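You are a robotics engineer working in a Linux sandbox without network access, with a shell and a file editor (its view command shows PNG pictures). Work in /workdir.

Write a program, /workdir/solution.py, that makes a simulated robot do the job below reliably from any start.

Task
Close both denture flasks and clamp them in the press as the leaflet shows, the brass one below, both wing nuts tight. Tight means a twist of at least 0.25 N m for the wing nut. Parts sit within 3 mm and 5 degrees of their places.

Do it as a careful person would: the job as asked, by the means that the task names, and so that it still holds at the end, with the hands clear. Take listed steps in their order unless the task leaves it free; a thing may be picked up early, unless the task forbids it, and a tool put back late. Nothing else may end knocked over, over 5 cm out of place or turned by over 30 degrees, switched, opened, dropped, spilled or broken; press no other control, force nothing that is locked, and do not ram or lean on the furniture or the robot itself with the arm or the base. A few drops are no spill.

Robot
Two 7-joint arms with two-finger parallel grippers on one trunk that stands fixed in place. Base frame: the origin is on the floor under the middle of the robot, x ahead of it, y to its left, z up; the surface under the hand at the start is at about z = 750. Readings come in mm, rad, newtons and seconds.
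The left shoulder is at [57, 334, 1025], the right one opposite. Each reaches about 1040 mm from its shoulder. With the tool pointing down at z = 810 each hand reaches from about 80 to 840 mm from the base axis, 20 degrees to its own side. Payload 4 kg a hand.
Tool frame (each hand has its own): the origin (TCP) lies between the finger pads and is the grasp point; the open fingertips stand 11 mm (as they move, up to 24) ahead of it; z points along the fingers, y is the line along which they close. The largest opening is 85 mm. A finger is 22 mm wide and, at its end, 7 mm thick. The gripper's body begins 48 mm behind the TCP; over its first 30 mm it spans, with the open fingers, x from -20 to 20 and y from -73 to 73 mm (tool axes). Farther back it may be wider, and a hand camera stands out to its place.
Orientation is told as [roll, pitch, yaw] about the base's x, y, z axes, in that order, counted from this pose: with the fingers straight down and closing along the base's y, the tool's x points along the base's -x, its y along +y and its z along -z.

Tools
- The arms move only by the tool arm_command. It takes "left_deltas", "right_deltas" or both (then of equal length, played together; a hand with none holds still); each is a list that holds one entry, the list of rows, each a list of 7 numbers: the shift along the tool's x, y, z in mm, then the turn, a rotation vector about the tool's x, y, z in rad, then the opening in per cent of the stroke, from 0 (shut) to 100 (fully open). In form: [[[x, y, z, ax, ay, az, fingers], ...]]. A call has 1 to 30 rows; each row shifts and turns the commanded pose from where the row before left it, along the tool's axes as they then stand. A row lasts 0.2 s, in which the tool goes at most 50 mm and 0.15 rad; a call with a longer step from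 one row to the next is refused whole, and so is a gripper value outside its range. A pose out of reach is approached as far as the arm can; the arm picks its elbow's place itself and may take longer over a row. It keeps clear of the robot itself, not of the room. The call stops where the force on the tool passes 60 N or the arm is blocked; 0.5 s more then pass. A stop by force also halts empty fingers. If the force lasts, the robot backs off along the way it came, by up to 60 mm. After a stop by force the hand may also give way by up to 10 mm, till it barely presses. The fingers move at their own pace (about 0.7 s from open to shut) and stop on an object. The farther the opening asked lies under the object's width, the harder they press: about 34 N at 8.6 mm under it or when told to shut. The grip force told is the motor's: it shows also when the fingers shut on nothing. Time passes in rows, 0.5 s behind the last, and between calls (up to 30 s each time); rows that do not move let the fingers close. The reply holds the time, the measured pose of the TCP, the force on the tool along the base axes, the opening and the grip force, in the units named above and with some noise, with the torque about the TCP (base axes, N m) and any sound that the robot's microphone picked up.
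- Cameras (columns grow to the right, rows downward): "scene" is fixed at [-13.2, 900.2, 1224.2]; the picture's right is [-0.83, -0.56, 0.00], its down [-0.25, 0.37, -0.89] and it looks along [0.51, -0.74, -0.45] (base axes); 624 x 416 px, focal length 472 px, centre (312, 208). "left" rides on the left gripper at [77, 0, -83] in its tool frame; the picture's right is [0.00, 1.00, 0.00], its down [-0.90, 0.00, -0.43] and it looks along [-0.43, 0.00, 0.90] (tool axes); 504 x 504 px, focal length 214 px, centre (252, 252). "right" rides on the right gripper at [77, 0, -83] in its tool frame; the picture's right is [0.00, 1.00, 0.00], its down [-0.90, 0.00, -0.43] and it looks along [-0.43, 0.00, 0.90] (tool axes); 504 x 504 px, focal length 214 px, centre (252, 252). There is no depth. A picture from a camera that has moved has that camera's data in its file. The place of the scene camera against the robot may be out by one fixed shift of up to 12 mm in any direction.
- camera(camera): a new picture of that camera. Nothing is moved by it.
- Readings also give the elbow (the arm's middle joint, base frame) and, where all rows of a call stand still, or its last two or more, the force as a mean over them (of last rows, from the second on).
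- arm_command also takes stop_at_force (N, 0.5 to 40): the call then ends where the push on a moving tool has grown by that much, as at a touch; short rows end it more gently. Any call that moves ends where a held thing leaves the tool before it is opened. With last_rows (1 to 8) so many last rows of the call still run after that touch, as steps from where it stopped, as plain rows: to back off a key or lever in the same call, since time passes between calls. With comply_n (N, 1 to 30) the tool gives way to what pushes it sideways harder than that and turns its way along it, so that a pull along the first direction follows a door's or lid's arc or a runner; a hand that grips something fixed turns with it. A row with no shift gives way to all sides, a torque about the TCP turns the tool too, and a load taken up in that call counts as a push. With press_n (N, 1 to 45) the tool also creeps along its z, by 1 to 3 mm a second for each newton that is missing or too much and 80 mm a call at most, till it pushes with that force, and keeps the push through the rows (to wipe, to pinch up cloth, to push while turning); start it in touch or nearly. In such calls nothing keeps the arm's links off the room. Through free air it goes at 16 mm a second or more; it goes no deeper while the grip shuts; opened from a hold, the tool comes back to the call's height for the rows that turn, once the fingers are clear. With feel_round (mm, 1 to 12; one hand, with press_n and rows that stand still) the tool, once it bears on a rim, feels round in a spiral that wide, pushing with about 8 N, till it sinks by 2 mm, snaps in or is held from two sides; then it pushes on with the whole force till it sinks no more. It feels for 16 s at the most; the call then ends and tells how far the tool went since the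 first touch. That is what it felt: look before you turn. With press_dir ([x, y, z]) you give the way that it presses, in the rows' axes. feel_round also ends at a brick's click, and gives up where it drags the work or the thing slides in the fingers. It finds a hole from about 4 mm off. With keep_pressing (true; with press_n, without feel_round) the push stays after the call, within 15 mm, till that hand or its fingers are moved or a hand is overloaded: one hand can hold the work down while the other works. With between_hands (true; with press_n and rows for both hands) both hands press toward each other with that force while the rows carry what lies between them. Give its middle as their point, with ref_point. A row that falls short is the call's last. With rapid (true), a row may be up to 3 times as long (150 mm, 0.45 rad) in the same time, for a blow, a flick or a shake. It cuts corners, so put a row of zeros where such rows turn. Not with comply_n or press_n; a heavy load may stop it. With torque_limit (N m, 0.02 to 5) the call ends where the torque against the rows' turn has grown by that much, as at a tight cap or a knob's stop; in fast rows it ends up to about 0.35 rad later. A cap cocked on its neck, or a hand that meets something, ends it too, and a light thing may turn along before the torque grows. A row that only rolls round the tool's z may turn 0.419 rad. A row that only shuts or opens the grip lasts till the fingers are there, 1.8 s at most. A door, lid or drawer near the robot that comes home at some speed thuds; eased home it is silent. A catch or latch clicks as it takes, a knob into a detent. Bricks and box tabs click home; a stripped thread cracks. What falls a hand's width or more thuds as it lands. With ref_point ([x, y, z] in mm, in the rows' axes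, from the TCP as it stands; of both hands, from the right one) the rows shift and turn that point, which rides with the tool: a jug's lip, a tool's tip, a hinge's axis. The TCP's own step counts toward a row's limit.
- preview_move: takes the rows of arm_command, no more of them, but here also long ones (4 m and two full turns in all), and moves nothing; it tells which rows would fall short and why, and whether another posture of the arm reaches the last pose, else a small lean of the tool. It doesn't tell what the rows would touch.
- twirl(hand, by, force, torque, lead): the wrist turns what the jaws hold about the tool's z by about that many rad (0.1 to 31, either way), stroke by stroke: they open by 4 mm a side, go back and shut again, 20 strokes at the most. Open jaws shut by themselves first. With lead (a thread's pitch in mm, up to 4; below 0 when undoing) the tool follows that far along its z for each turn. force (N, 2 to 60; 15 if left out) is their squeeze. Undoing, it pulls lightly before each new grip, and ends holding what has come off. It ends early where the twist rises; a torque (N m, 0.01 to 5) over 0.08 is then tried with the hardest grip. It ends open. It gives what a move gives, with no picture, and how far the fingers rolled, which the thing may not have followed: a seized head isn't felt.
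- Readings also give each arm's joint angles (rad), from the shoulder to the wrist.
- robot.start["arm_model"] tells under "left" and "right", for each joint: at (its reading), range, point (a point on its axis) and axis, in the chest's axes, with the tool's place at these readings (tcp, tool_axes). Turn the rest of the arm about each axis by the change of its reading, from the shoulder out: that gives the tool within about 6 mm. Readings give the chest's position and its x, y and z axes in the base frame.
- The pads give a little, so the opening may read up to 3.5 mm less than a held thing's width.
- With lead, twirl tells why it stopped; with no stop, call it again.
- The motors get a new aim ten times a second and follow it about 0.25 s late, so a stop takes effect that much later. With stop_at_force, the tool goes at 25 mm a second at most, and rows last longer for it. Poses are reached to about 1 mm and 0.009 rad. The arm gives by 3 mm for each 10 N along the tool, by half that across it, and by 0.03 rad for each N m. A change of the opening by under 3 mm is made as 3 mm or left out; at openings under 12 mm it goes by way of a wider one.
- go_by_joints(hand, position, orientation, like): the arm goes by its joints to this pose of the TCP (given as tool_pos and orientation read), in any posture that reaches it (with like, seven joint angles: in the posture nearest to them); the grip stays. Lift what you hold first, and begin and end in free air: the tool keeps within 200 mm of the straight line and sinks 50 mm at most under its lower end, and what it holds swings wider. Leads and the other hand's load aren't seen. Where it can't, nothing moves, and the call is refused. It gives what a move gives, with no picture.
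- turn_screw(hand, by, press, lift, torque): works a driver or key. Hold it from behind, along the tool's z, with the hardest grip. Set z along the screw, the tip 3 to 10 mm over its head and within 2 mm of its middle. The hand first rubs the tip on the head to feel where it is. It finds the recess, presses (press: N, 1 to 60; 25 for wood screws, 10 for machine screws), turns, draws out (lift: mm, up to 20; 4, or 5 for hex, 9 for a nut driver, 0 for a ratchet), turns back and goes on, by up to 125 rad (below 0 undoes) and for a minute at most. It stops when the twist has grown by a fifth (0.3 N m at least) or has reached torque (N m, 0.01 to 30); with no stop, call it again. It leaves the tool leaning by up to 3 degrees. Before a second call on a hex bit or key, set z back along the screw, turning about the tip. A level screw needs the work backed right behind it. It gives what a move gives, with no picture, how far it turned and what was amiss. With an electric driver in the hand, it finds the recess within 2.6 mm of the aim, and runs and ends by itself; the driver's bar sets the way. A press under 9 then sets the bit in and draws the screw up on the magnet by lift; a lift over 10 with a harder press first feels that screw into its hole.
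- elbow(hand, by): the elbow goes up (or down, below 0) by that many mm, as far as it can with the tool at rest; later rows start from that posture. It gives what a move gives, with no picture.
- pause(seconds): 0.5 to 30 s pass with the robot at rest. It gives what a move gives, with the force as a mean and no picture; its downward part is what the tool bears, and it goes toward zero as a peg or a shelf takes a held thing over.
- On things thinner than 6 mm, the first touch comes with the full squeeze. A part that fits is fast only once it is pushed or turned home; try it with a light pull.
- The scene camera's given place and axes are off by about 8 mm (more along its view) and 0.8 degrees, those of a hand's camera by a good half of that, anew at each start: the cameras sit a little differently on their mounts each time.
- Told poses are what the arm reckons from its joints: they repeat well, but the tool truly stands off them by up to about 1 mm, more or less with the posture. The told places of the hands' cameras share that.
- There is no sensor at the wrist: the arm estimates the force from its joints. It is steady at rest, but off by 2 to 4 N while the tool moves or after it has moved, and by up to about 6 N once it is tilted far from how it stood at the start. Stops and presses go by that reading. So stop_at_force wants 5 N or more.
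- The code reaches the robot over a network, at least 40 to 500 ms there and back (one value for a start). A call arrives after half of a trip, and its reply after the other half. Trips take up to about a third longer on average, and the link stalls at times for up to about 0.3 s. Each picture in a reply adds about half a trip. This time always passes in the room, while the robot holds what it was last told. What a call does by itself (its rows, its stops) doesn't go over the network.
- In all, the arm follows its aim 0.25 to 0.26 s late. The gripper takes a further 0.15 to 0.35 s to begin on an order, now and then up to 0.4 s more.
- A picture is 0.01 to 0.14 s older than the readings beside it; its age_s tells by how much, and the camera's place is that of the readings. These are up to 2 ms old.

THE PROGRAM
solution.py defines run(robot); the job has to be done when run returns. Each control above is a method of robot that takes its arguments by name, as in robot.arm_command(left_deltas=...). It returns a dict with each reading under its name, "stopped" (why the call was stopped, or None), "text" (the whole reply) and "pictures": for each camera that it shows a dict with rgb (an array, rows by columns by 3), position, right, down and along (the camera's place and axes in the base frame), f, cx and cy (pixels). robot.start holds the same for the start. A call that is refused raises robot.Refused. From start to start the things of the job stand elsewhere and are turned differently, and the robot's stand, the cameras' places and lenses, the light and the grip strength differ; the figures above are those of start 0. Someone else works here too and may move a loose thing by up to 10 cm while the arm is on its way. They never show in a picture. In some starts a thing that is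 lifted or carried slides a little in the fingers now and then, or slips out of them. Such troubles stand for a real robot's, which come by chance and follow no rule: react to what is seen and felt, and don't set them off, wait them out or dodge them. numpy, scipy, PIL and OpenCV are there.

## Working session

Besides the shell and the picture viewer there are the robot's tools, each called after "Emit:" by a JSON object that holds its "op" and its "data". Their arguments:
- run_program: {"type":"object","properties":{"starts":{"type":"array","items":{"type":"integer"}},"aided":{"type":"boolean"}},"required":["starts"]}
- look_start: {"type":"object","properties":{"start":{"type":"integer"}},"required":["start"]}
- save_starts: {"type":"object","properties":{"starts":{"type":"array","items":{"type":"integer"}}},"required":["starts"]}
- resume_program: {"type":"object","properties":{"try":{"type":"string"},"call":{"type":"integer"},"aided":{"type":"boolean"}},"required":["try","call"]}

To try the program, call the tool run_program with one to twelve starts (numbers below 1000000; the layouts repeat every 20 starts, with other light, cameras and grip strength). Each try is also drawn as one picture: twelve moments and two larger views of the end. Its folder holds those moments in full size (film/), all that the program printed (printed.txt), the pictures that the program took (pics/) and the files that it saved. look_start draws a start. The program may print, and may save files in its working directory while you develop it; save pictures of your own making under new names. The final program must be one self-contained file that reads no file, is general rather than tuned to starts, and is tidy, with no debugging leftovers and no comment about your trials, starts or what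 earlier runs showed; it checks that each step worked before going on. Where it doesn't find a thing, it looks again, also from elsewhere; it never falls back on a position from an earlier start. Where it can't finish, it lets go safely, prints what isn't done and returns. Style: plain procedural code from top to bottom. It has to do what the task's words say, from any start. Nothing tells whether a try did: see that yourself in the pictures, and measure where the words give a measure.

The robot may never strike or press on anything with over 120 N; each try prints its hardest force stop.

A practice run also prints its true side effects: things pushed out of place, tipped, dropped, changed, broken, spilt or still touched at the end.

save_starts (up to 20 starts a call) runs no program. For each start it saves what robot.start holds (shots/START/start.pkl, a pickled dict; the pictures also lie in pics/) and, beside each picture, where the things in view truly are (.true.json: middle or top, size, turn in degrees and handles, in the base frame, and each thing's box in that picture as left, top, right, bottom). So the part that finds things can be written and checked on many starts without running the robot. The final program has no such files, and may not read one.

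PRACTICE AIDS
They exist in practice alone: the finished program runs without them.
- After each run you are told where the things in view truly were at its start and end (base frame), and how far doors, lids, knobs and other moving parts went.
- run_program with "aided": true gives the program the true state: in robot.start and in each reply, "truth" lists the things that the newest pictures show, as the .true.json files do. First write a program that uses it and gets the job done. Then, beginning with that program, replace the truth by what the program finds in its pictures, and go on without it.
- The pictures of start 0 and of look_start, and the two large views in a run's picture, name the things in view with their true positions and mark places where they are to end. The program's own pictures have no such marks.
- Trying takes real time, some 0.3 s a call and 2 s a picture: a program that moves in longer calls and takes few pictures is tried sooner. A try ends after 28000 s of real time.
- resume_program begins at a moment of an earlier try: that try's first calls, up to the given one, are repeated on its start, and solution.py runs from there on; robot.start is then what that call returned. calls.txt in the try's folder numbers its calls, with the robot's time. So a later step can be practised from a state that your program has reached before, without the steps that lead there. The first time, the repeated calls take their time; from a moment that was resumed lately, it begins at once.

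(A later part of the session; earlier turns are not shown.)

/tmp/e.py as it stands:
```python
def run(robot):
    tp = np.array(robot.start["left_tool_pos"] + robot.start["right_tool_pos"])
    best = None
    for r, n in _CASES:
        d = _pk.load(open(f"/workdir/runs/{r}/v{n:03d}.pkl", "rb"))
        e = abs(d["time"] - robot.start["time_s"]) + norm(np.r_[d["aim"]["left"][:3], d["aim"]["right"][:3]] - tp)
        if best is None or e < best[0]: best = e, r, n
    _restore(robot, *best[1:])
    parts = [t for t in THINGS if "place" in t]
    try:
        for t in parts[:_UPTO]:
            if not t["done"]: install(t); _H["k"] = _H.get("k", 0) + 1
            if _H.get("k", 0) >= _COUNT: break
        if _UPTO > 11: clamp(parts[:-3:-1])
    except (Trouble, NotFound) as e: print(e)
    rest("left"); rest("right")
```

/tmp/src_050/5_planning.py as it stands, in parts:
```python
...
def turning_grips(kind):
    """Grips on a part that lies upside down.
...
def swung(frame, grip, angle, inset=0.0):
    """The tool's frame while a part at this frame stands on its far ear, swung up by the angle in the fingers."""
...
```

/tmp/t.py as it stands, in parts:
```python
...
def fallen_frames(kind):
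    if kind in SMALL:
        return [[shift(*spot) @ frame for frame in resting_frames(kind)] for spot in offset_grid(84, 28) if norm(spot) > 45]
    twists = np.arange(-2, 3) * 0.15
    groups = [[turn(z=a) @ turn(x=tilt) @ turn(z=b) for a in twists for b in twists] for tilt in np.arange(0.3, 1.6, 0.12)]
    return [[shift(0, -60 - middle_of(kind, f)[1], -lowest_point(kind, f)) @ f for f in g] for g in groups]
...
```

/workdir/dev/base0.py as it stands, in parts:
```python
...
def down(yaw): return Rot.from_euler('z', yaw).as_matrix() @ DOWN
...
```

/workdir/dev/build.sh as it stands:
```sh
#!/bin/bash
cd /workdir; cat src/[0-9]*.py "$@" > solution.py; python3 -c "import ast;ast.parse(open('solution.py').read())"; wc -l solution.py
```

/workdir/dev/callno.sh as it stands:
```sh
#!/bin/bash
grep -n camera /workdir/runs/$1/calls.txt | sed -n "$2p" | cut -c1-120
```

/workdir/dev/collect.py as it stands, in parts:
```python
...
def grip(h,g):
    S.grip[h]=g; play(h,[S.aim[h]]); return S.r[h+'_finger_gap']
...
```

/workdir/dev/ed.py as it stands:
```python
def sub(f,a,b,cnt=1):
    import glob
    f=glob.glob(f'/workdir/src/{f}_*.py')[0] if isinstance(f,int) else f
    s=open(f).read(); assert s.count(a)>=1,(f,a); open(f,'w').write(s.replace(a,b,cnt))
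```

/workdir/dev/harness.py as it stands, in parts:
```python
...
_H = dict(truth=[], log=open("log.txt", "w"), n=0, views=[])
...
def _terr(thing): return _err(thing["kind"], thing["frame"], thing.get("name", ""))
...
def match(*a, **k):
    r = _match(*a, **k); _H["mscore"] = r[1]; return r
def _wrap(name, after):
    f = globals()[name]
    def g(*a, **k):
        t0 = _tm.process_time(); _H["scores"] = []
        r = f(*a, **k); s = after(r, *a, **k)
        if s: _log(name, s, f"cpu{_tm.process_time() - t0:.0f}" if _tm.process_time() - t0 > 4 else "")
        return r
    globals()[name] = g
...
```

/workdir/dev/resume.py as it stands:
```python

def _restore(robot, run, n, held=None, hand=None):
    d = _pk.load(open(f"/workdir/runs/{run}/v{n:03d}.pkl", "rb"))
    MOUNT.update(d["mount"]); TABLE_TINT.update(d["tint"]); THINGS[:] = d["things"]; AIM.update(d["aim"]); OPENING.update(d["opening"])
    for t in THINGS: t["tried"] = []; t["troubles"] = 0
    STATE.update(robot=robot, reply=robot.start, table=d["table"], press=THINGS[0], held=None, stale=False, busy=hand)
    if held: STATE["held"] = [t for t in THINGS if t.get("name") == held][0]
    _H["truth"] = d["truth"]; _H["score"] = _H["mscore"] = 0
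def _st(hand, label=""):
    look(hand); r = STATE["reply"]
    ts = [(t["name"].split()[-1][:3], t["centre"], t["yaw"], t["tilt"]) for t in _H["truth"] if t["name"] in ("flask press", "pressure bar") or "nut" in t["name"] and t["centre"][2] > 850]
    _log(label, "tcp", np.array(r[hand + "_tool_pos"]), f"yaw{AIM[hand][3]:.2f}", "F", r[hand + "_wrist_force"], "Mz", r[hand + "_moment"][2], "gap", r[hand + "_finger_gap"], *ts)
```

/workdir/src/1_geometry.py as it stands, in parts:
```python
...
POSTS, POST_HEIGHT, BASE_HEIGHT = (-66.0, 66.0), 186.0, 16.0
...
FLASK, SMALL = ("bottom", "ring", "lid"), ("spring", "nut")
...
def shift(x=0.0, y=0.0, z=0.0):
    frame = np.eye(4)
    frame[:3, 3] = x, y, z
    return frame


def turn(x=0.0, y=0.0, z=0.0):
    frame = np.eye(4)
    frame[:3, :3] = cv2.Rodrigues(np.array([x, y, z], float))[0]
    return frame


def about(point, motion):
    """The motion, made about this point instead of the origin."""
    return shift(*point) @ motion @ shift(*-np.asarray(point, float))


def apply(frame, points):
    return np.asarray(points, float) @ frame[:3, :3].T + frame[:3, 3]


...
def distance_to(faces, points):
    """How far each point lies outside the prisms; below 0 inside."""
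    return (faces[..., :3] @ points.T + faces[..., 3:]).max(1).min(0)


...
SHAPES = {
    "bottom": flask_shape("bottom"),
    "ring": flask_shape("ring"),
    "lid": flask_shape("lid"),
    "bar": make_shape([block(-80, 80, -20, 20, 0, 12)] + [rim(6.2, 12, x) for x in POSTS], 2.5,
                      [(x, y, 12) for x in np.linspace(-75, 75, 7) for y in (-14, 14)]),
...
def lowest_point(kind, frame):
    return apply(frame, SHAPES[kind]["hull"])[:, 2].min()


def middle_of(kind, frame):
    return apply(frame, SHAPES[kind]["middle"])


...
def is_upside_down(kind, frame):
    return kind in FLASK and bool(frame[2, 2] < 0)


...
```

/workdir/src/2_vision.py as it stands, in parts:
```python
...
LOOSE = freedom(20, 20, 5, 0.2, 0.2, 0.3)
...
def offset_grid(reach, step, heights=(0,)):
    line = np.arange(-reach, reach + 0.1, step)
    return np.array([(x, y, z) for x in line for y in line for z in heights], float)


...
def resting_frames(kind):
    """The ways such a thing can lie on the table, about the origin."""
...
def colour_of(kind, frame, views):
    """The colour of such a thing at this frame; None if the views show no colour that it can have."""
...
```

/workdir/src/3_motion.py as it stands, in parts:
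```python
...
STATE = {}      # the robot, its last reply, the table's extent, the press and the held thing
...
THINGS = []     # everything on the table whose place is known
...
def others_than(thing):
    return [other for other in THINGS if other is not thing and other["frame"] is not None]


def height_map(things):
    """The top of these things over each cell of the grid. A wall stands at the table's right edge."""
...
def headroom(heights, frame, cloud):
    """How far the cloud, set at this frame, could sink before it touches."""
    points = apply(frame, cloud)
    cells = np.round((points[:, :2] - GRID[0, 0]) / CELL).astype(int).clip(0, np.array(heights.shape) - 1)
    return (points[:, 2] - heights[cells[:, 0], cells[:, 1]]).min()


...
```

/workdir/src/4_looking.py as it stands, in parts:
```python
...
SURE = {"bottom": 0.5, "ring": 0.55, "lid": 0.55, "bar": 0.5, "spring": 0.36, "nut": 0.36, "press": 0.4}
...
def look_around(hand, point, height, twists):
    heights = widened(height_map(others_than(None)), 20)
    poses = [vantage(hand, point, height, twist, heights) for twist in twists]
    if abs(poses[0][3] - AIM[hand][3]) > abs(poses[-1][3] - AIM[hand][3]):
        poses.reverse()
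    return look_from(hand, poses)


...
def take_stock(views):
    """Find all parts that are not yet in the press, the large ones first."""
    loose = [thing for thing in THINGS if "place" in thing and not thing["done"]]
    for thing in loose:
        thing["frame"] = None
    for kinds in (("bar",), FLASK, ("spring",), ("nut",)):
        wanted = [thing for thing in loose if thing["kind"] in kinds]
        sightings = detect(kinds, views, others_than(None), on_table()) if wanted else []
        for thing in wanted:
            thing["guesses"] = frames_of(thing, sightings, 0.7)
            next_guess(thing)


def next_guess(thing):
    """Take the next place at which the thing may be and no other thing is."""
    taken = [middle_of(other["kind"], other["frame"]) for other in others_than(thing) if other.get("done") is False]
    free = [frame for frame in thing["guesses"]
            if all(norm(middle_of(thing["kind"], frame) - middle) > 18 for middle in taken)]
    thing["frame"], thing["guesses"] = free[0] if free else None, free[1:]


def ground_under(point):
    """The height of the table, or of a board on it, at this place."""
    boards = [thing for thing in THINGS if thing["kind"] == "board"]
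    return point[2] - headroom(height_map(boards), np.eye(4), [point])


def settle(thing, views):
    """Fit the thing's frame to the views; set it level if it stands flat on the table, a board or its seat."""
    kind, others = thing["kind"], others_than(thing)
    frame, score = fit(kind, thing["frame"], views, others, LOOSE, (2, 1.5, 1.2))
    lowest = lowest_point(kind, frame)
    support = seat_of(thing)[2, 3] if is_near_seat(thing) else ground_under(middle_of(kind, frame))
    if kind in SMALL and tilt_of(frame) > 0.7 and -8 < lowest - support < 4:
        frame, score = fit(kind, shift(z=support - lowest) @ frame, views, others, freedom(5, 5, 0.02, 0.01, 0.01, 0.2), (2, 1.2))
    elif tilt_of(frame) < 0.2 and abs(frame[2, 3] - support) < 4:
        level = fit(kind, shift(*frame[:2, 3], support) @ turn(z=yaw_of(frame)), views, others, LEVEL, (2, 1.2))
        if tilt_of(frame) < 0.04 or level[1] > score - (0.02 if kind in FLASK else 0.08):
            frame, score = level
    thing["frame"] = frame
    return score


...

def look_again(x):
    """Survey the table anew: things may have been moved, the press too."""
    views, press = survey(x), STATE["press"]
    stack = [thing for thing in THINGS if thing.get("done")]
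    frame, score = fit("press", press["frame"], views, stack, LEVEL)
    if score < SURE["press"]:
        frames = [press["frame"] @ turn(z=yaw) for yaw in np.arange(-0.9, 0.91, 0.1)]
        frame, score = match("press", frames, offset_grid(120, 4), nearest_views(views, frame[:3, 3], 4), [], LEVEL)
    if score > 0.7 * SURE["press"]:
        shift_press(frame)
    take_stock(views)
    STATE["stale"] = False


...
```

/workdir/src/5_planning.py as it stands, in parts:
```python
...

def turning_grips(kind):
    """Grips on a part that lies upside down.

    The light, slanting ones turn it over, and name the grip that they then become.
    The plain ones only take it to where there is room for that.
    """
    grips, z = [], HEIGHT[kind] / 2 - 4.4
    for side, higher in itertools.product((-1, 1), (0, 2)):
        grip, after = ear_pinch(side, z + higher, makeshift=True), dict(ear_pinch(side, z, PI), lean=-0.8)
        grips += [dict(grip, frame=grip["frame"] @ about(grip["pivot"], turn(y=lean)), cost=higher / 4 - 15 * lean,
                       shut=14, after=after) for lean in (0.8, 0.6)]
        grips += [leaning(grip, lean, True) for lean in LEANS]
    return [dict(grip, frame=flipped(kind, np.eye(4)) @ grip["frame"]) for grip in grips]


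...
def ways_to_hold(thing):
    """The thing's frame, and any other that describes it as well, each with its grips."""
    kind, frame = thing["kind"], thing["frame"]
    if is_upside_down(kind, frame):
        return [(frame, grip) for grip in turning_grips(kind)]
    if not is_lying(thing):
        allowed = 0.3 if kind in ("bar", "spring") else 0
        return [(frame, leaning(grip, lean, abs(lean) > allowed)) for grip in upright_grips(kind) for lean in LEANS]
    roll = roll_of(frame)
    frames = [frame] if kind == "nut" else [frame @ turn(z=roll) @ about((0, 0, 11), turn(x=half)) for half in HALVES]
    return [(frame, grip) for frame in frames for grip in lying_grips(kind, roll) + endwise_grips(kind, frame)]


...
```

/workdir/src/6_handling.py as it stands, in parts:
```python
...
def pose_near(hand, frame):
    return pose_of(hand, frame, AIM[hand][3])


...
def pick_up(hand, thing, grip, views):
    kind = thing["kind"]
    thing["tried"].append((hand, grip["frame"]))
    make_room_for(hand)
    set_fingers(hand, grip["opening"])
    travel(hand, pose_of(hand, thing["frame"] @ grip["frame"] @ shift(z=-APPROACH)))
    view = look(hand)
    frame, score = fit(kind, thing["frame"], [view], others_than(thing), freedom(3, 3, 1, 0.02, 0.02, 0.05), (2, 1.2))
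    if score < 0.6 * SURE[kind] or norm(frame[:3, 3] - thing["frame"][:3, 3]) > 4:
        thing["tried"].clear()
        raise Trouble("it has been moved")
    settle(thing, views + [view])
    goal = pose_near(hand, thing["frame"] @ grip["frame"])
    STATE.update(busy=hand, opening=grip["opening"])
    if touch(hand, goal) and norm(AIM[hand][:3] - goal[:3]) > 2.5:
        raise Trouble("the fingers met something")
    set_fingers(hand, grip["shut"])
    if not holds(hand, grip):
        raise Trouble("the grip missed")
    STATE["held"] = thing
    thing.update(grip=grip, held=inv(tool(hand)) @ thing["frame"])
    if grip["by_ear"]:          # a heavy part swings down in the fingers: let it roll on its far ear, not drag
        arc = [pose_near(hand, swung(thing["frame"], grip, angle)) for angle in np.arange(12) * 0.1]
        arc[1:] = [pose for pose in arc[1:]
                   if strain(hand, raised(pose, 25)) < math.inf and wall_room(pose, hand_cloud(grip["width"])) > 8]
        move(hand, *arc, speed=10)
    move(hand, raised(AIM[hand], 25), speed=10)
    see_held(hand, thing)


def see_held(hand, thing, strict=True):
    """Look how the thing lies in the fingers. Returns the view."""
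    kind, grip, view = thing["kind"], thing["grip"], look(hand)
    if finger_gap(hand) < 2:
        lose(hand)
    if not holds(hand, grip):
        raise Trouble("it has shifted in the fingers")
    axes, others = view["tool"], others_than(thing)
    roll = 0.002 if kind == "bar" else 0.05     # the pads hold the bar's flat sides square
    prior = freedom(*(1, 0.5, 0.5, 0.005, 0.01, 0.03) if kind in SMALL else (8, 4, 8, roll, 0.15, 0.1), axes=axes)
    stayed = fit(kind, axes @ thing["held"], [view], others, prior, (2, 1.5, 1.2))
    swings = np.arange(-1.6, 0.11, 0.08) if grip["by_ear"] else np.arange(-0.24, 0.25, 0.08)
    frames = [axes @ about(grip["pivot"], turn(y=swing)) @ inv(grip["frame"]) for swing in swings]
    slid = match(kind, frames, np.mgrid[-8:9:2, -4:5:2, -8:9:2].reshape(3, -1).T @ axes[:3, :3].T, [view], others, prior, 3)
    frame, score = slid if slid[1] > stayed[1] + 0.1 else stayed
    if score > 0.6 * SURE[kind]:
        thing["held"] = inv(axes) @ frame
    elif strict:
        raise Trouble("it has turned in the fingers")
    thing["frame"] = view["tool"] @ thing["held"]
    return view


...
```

```bash
cd /workdir; cat > /tmp/e1.py <<'E'
exec(open('/workdir/dev/ed.py').read())
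sub(4,'''    """The height of the table, or of a board on it, at this place."""
    boards = [thing for thing in THINGS if thing["kind"] == "board"]
    return point[2] - headroom(height_map(boards), np.eye(4), [point])
''','''    """The height of the table, a board or the press's base at this place."""
    grounds = [thing for thing in THINGS if thing["kind"] in ("board", "press")]
    return point[2] - headroom(height_map(grounds), np.eye(4), [point])
''')
sub(4,'''set it level if it stands flat on the table, a board or its seat."""''','''set it level if it stands flat on the ground or its seat."""''')
sub(4,'''def look_again(x):''','''def fallen_frames(kind):
    """Groups of frames, from the press's: a small thing lies about its base, a large one leans on the stack's front."""
    if kind in SMALL:
        return [[shift(*spot) @ frame for frame in resting_frames(kind)] for spot in offset_grid(84, 28) if norm(spot) > 45]
    twists = [turn(z=angle) for angle in np.arange(-2, 3) * 0.15]
    groups = [[a @ turn(x=tilt) @ b for a in twists for b in twists] for tilt in np.arange(0.3, 1.6, 0.12)]
    return [[shift(0, -60 - middle_of(kind, frame)[1], -lowest_point(kind, frame)) @ frame for frame in group]
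            for group in groups]


def overlaps(kind, frame, others):
    """Whether such a thing at this frame would lie partly inside another."""
    points = apply(frame, SHAPES[kind]["hull"])
    return any((distance_to(SHAPES[other["kind"]]["faces"] @ inv(other["frame"]), points) < -3).mean() > 0.03
               for other in others)


def inspect_press(thing):
    """Look whether the thing has fallen at the press. Returns views of it, or None."""
    kind, others, press = thing["kind"], others_than(thing), STATE["press"]["frame"]
    views = look_around("left", apply(press, (0, -60, 0)), 990, (-2.2, -1.1, 0, 1.1))
    offsets = offset_grid(*(14, 2) if kind in SMALL else (30, 3), (0, BASE_HEIGHT))
    fits = [match(kind, [press @ frame for frame in group], offsets, views, others, LOOSE) for group in fallen_frames(kind)]
    for frame, score in sorted(fits, key=lambda result: -result[1]):
        if score > 0.8 * SURE[kind] and colour_of(kind, frame, views) == thing["colour"] and not overlaps(kind, frame, others):
            thing["frame"] = frame
            settle(thing, views)
            return views
    return None


def look_again(x):''')
sub(4,'''            next_guess(thing)
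    raise NotFound''','''            next_guess(thing)
        views = thing["troubles"] and inspect_press(thing)
        if views:
            return views
    raise NotFound''')
sub(5,'''def turning_grips(kind):
    """Grips on a part that lies upside down.

    The light, slanting ones turn it over, and name the grip that they then become.
''','''def turning_grips(kind, slants):
    """Grips on a part that lies upside down or stands on an ear.

    The light, slanting ones lay it the right way up, and name the grip that they then become.
''')
sub(5,'''        grips += [dict(grip, frame=grip["frame"] @ about(grip["pivot"], turn(y=lean)), cost=higher / 4 - 15 * lean,
                       shut=14, after=after) for lean in (0.8, 0.6)]
''','''        grips += [dict(grip, frame=grip["frame"] @ about(grip["pivot"], turn(y=slant)), shut=14, after=after,
                       cost=higher / 4 - 15 * min(slant, 0.8)) for slant in slants]
''')
sub(5,'''    if is_upside_down(kind, frame):
        return [(frame, grip) for grip in turning_grips(kind)]
''','''    if kind in FLASK and abs(frame[2, 1]) > 0.7:
        return [(frame, grip) for grip in turning_grips(kind, np.arange(1, 2.5, 0.2))]
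    if is_upside_down(kind, frame):
        return [(frame, grip) for grip in turning_grips(kind, (0.8, 0.6))]
''')
sub(6,'''        arc = [pose_near(hand, swung(thing["frame"], grip, angle)) for angle in np.arange(12) * 0.1]
''','''        angles = np.arange(0, max(1.15 - abs(thing["frame"][2, 1]) * 1.2, 0.05), 0.1)
        arc = [pose_near(hand, swung(thing["frame"], grip, angle)) for angle in angles]
''')
sub(6,'''np.arange(-1.6, 0.11, 0.08) if grip["by_ear"] else''','''np.arange(-1.6, 0.9 if grip["after"] else 0.1, 0.08) if grip["by_ear"] else''')
E
python3 /tmp/e1.py
cat >> dev/harness.py <<'E'
_wrap("inspect_press", lambda r, t: f"== {t['name']} v{_H['n']} {'ok' if r else 'FAIL'} s{_H['score']:.2f} {_terr(t)}")
E
cat > /tmp/c.py <<'E'
_CASES = [("052_start112", 73), ("052_start115", 33), ("052_start116", 133), ("051_start106", 50)]; _UPTO = 11
_COUNT = 1
E
sed -i 's/t\["troubles"\] = 0/t["troubles"] = min(t.get("troubles", 0), 1)/' dev/resume.py
dev/build.sh dev/harness.py dev/resume.py /tmp/c.py /tmp/e.py; dev/callno.sh 052_start112 73;  dev/callno.sh 052_start115 33; dev/callno.sh 052_start116 133; dev/callno.sh 051_start106 50
```

```text
1869 solution.py
214:214 484.4 s camera
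93:93 248.6 s camera
417:417 965.9 s camera
150:150 377.1 s camera
```

Emit:
{"op": "resume_program", "data": {"try": "052_start115", "call": 93, "aided": true}}

```text
start 115: the program ran to its end; ended at 383 s after 43 calls; force stops 0; side effects: none; picture: runs/053_start115/film.png
truly, at the start (base frame, mm): flask press middle [585.0, 22.0, 843.0], turned -100.0 degrees; brass flask bottom middle [419.0, 284.0, 778.0], turned -88.0 degrees; brass flask ring middle [638.0, 337.0, 775.0], turned -95.0 degrees; brass flask lid middle [603.0, 205.0, 766.0], turned 80.0 degrees; alloy flask bottom middle [352.0, -108.0, 777.0], turned -34.0 degrees; alloy flask ring middle [576.0, -193.0, 775.0], turned -91.0 degrees; alloy flask lid middle [595.0, -413.0, 765.0], turned 149.0 degrees; pressure bar middle [434.0, -358.0, 771.0], turned 134.0 degrees; press spring middle [393.0, 0.0, 761.0], turned -130.0 degrees; press spring middle [403.0, 451.0, 760.0], turned 5.0 degrees; wing nut middle [375.0, 90.0, 763.0], turned 65.0 degrees; wing nut middle [323.0, 249.0, 763.0], turned -90.0 degrees; left flask board middle [505.0, 290.0, 760.0], turned -90.0 degrees; right flask board middle [491.0, -262.0, 758.0], turned -91.0 degrees; flask press leaflet middle [817.0, 26.0, 883.0], turned -87.0 degrees
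truly, at the end (base frame, mm): flask press middle [585.0, 22.0, 843.0], turned -100.0 degrees; brass flask bottom middle [584.0, 22.0, 786.0], turned -100.0 degrees; brass flask ring middle [585.0, 22.0, 807.0], turned -100.0 degrees; brass flask lid middle [603.0, 205.0, 766.0], turned 80.0 degrees; alloy flask bottom middle [352.0, -108.0, 777.0], turned -34.0 degrees; alloy flask ring middle [576.0, -193.0, 775.0], turned -91.0 degrees; alloy flask lid middle [595.0, -413.0, 765.0], turned 149.0 degrees; pressure bar middle [434.0, -358.0, 771.0], turned 134.0 degrees; press spring middle [393.0, 0.0, 761.0], turned -130.0 degrees; press spring middle [403.0, 451.0, 760.0], turned 5.0 degrees; wing nut middle [375.0, 90.0, 763.0], turned 65.0 degrees; wing nut middle [323.0, 249.0, 763.0], turned -90.0 degrees; right flask board middle [491.0, -262.0, 758.0], turned -91.0 degrees; left flask board middle [505.0, 290.0, 760.0], turned -90.0 degrees
```

Emit:
{"op": "resume_program", "data": {"try": "052_start112", "call": 214, "aided": true}}

```text
start 112: the program ran to its end; ended at 784 s after 103 calls; force stops 0; side effects: none; picture: runs/054_start112/film.png
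truly, at the start (base frame, mm): flask press middle [492.0, 59.0, 843.0], turned -87.0 degrees; brass flask bottom middle [311.0, 209.0, 778.0], turned 140.0 degrees; brass flask ring middle [601.0, 434.0, 775.0], turned 53.0 degrees; brass flask lid middle [529.0, 299.0, 766.0], turned 87.0 degrees; alloy flask bottom middle [289.0, -157.0, 777.0], turned -150.0 degrees; alloy flask ring middle [308.0, 49.0, 767.0], turned -4.0 degrees; alloy flask lid middle [585.0, -121.0, 766.0], turned -5.0 degrees; pressure bar middle [615.0, -365.0, 763.0], turned 84.0 degrees; press spring middle [471.0, 523.0, 761.0], turned -67.0 degrees; press spring middle [388.0, -29.0, 761.0], turned -76.0 degrees; wing nut middle [408.0, 549.0, 763.0], turned 159.0 degrees; wing nut middle [628.0, 136.0, 763.0], turned -133.0 degrees; right flask board middle [464.0, -221.0, 758.0], turned -86.0 degrees; left flask board middle [455.0, 340.0, 760.0], turned -90.0 degrees; flask press leaflet middle [792.0, 66.0, 883.0], turned -86.0 degrees
truly, at the end (base frame, mm): flask press middle [492.0, 59.0, 843.0], turned -87.0 degrees; brass flask bottom middle [492.0, 58.0, 786.0], turned -87.0 degrees; brass flask ring middle [493.0, 58.0, 807.0], turned 93.0 degrees; brass flask lid middle [493.0, 59.0, 826.0], turned 93.0 degrees; alloy flask bottom middle [493.0, 59.0, 848.0], turned -87.0 degrees; alloy flask ring middle [493.0, 59.0, 869.0], turned -86.0 degrees; alloy flask lid middle [585.0, -121.0, 766.0], turned -5.0 degrees; pressure bar middle [615.0, -365.0, 763.0], turned 84.0 degrees; press spring middle [471.0, 523.0, 761.0], turned -67.0 degrees; press spring middle [388.0, -29.0, 761.0], turned -76.0 degrees; wing nut middle [408.0, 549.0, 763.0], turned 159.0 degrees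; wing nut middle [628.0, 136.0, 763.0], turned -133.0 degrees; left flask board middle [455.0, 340.0, 760.0], turned -90.0 degrees; right flask board middle [464.0, -221.0, 758.0], turned -86.0 degrees
alloy ring: it has slipped out of the fingers
```

Emit:
{"op": "resume_program", "data": {"try": "052_start116", "call": 417, "aided": true}}

```text
start 116: the program ran to its end; ended at 1065 s after 45 calls; force stops 0; side effects: none; picture: runs/055_start116/film.png
truly, at the start (base frame, mm): flask press middle [489.0, 108.0, 843.0], turned -100.0 degrees; brass flask bottom middle [373.0, 443.0, 778.0], turned -100.0 degrees; brass flask ring middle [518.0, 485.0, 775.0], turned -14.0 degrees; brass flask lid middle [455.0, 322.0, 766.0], turned 89.0 degrees; alloy flask bottom middle [295.0, -1.0, 776.0], turned 141.0 degrees; alloy flask ring middle [521.0, -59.0, 775.0], turned 93.0 degrees; alloy flask lid middle [413.0, -213.0, 766.0], turned 162.0 degrees; pressure bar middle [274.0, -231.0, 768.0], turned -89.0 degrees; press spring middle [300.0, 175.0, 761.0], turned -120.0 degrees; press spring middle [382.0, 591.0, 761.0], turned -92.0 degrees; wing nut middle [198.0, 434.0, 763.0], turned -40.0 degrees; wing nut middle [368.0, 137.0, 763.0], turned 96.0 degrees; left flask board middle [405.0, 390.0, 760.0], turned -90.0 degrees; right flask board middle [405.0, -160.0, 758.0], turned -90.0 degrees; flask press leaflet middle [727.0, 115.0, 883.0], turned -91.0 degrees
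truly, at the end (base frame, mm): flask press middle [489.0, 108.0, 843.0], turned -100.0 degrees; brass flask bottom middle [489.0, 109.0, 786.0], turned -100.0 degrees; brass flask ring middle [490.0, 109.0, 807.0], turned -100.0 degrees; brass flask lid middle [489.0, 109.0, 826.0], turned 81.0 degrees; alloy flask bottom middle [489.0, 109.0, 848.0], turned -100.0 degrees; alloy flask ring middle [489.0, 109.0, 869.0], turned 80.0 degrees; alloy flask lid middle [489.0, 109.0, 888.0], turned 80.0 degrees; pressure bar middle [489.0, 108.0, 896.0], turned 80.0 degrees; press spring middle [500.0, 173.0, 913.0], turned -121.0 degrees; press spring middle [477.0, 43.0, 913.0], turned -100.0 degrees; wing nut middle [198.0, 434.0, 763.0], turned -40.0 degrees; wing nut middle [412.0, 152.0, 763.0], turned 124.0 degrees; left flask board middle [405.0, 390.0, 760.0], turned -90.0 degrees; right flask board middle [405.0, -160.0, 758.0], turned -90.0 degrees
```

```bash
cd /workdir; for r in $(ls -d runs/* | tail -3); do echo $r; grep -v "refit\|let_go\|out_of" $r/log.txt | cut -c1-175 | head -30; done
```

```text
runs/053_start115
[255] see_in_press False m0.26 
[255] inspect == brass ring v2 FAIL s0.05 m0.09 err[42.9 -8.7  8. ] y3 t0/34 cpu6
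[267] see_in_press False m0.42 
[267] inspect == brass ring v4 FAIL s0.04 m0.13 err[ 37.9  -8.3 -32. ] y-77 t0/34 cpu8
[280] see_in_press False m0.25 
[280] inspect == brass ring v6 FAIL s0.06 m0.12 err[42.9 -8.7  8. ] y3 t0/34 cpu7
[293] see_in_press False m0.25 
[293] inspect == brass ring v8 FAIL s0.08 m0.12 err[42.9 -8.7  8. ] y3 t0/34 cpu7
[316] settle v12 s0.67 err[-0.3  0.1 -1. ] y-0 t34/34 
[316] inspect_press == brass ring v12 ok s0.67 err[-0.3  0.1 -1. ] y-0 t34/34 cpu31
[316] sits_on False [ -1.  -42.4  -8.5] y-3.2 t34.4 
[316] choose left cost1.1 w24 pick[571.5  20.9 841.    1.3  -0.1  -0.6] put[634.1  12.5 825.1   1.4   0.   -0. ] 
[353] settle v13 s0.67 err[-0.5  0.1 -0.4] y-0 t34/34 
[360] see_held v14 s0.66/0.66 gap23.9 fz-4.2 slid[ 0.3  0.5 -1. ] rot[-0.3  0.   0.2] err[ 0.4  0.8 -0.3] y1 t34/34 z59.7 
[365] see_held v15 s0.70/0.71 gap23.9 fz-3.2 slid[-0.1  0.7 -1.4] rot[-0.1 -0.2  0.4] err[-1.1  0.3  0. ] y-1 t0/0 z68.0 
[369] see_held v16 s0.62/0.63 gap23.9 fz4.5 slid[ 0.3  0.4 -0.9] rot[0.3 0.4 0.5] err[-0.6 -0.4  0.8] y-0 t0/0 z40.8 
[369] sits_on True [-0.1 -0.3  0.8] y-0.0 t0.3 
[369] sits_on True [-0.1 -0.3  0.8] y-0.0 t0.3 
[374] settle v17 s0.70 err[-0.8 -0.4 -0. ] y-0 t0/0 
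[374] sits_on True [-0.1 -0.7  0. ] y0.1 t0.0 
runs/054_start112
[491] see_in_press False m0.41 
[491] inspect == alloy ring v2 FAIL s0.03 m0.21 err[68.  -2.3 46. ] y7 t0/75 cpu14
[512] inspect == alloy ring v4 FAIL s0.01 m0.27 err[ 48.   -6.2 -56. ] y-87 t0/74 cpu11
[528] see_in_press False m0.41 
[528] inspect == alloy ring v6 FAIL s0.06 m0.18 err[68.  -2.3 46. ] y6 t0/74 cpu11
[543] see_in_press False m0.41 
[543] inspect == alloy ring v8 FAIL s0.03 m0.21 err[68.  -2.3 46. ] y6 t0/74 cpu11
[568] settle v12 s0.58 err[ 0.9 -0.5 -0. ] y0 t75/74 
[568] inspect_press == alloy ring v12 ok s0.58 err[ 0.9 -0.5 -0. ] y0 t75/74 cpu45
[568] choose none 
[568] choose left cost-12.0 w18 pick[442.1  48.1 894.9   3.1   0.1   0. ] put[390.  165.6 768.4   4.   -1.    0.9] 
[602] settle v13 s0.59 err[ 0.9 -0.6 -0.6] y0 t75/74 
[610] see_held v14 s0.74/0.75 gap17.9 fz-2.8 slid[-0.2  0.3  0.3] rot[ 0.3 -0.4  0. ] err[-0.  -0.7 -0.1] y-0 t75/74 z93.4 
[641] MOVED alloy flask ring [[424.0, 60.0, 848.0], [424.0, 60.0, 823.0]] -> [341.0, 111.0, 767.0] -42.0 0
[645] inspect == alloy ring v16 ok s0.76 m0.52 err[ 0.1 -1.   0. ] y-0 t0/0 
[645] choose left cost1.1 w24 pick[374.6 147.2 785.1   2.4   0.    0. ] put[541.9  60.3 887.1   1.6  -0.   -0. ] 
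[652] settle v17 s0.74 err[ 0.1 -1.   0. ] y-0 t0/0 
[659] see_held v18 s0.21/0.69 gap25.2 fz-2.4 slid[ 1.4 -2.2 10. ] rot[ 7.6  1.7 -0.3] err[-0.4 -1.3  0.5] y0 t8/8 z14.6 
[661]    stop {} stopped in row 4 (left hand): the held thing left the tool; the commanded pose is now the measured one
[661] TROUBLE it has slipped out of the fingers v18 ['hover_over', 'travel', 'go_clear', 'move', 'command', 'lose']
[702] take_stock alloy ring ?; alloy lid err[ 0.4 -0.7 -0.1] y-0 t1/0; bar err[ 2.  -5.9 -5. ] y2 t7/5; first spring err[-0.1  0.6 -0. ] t3/0; second spring err[ 0.1 -0.3 -0. 
[702] look_again err[-0.2 -0.9 -0. ] y0 t0/0 cpu17
[729] see_in_press False m0.42 
[740] inspect == alloy ring v29 ok s0.76 m0.53 err[ 0.5 -1.   0. ] y-0 t0/0 cpu9
[740] choose right cost1.1 w24 pick[379.8 144.4 785.1  -0.8   0.    0. ] put[541.7  61.1 887.1  -1.5   0.   -0. ] 
[754] settle v30 s0.71 err[ 0.5 -1.   0. ] y-0 t0/0 
[761] see_held v31 s0.63/0.63 gap24.1 fz-1.3 slid[-0.2 -1.  -1.1] rot[ 0.1 -0.5 -0.2] err[ 0.2 -0.5  0.7] y-0 t1/0 z25.7 
[767] see_held v32 s0.64/0.64 gap24.1 fz-1.9 slid[-0.4 -0.1 -0.8] rot[ 0.  -0.7 -0.2] err[-0.1 -0.7  0.5] y-0 t1/0 z129.5 
[771] see_held v33 s0.56/0.56 gap24.1 fz4.3 slid[ 0.6  0.5 -1.1] rot[-0.3  0.3 -0.3] err[ 0.1 -0.1  0.7] y-0 t0/0 z102.7 
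[771] sits_on True [ 0.6 -1.   0.7] y0.0 t0.5 
runs/055_start116
[972] see_in_press False m0.26 
[972] inspect == second spring v2 FAIL s0.18 m0.70 err[ -22.6 -129.     0. ] t0/0 
[981] inspect == second spring v4 FAIL s0.10 m0.43 err[ 43.   -1.3 -16. ] t0/0 
[988] see_in_press False m0.28 
[988] inspect == second spring v6 FAIL s0.11 m0.73 err[ -22.6 -129.     0. ] t0/0 
[996] see_in_press False m0.30 
[996] inspect == second spring v8 FAIL s0.00 m0.66 err[ -22.6 -129.     0. ] t0/0 
[1012] settle v12 s0.74 err[0.1 0.8 0. ] t0/0 
[1012] inspect_press == second spring v12 ok s0.74 err[0.1 0.8 0. ] t0/0 cpu17
[1012] choose right cost3.4 w20 pick[422.3  41.7 802.4  -2.5   0.2  -0.2] put[472.8  38.5 938.4  -2.3   0.2  -0.2] 
[1038] settle v13 s0.67 err[-0.3  0.9  0. ] t0/0 
[1045] see_held v14 s0.61/0.64 gap20.4 fz-1.0 slid[-1.7 -0.2  0.3] rot[ 0.1 -0.2 -1. ] err[-1.3  1.  -0.5] t0/1 z40.5 
[1049] see_held v15 s0.55/0.58 gap20.4 fz0.6 slid[-1.4 -0.3  0.2] rot[ 0.1 -0.1 -1.3] err[-1.4  0.2  0.3] t0/0 z197.3 
[1054] see_held v16 s0.54/0.51 gap20.4 fz6.5 slid[-1.7 -0.2  0.2] rot[ 0.1 -0.2 -1. ] err[-1.4  0.5 -0. ] t0/0 z152.0 
[1054] sits_on True [-0.2 -0.  -0. ] y0.0 t0.1 
[1054] sits_on True [-0.2 -0.  -0. ] y0.0 t0.1 
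[1058] settle v17 s0.76 err[-1.1  0.2  0. ] t0/0 
[1058] sits_on True [ 0.1 -1.7  0. ] y-2.4 t0.0 
```

```bash
cd /workdir; ls; wc -l src/*; cat dev/build.sh; ls runs | tail -20
```

```text
data
dev
pics
runs
shots
solution.py
src
start0
tru.py
view
  265 src/1_geometry.py
  377 src/2_vision.py
  288 src/3_motion.py
  237 src/4_looking.py
  190 src/5_planning.py
  299 src/6_handling.py
   95 src/7_job.py
 1751 total
#!/bin/bash
cd /workdir; cat src/[0-9]*.py "$@" > solution.py; python3 -c "import ast;ast.parse(open('solution.py').read())"; wc -l solution.py
051_start103
051_start104
051_start105
051_start106
051_start107
051_start108
051_start109
051_start113
051_start114
052_start110
052_start111
052_start112
052_start115
052_start116
052_start117
052_start118
052_start119
053_start115
054_start112
055_start116
```

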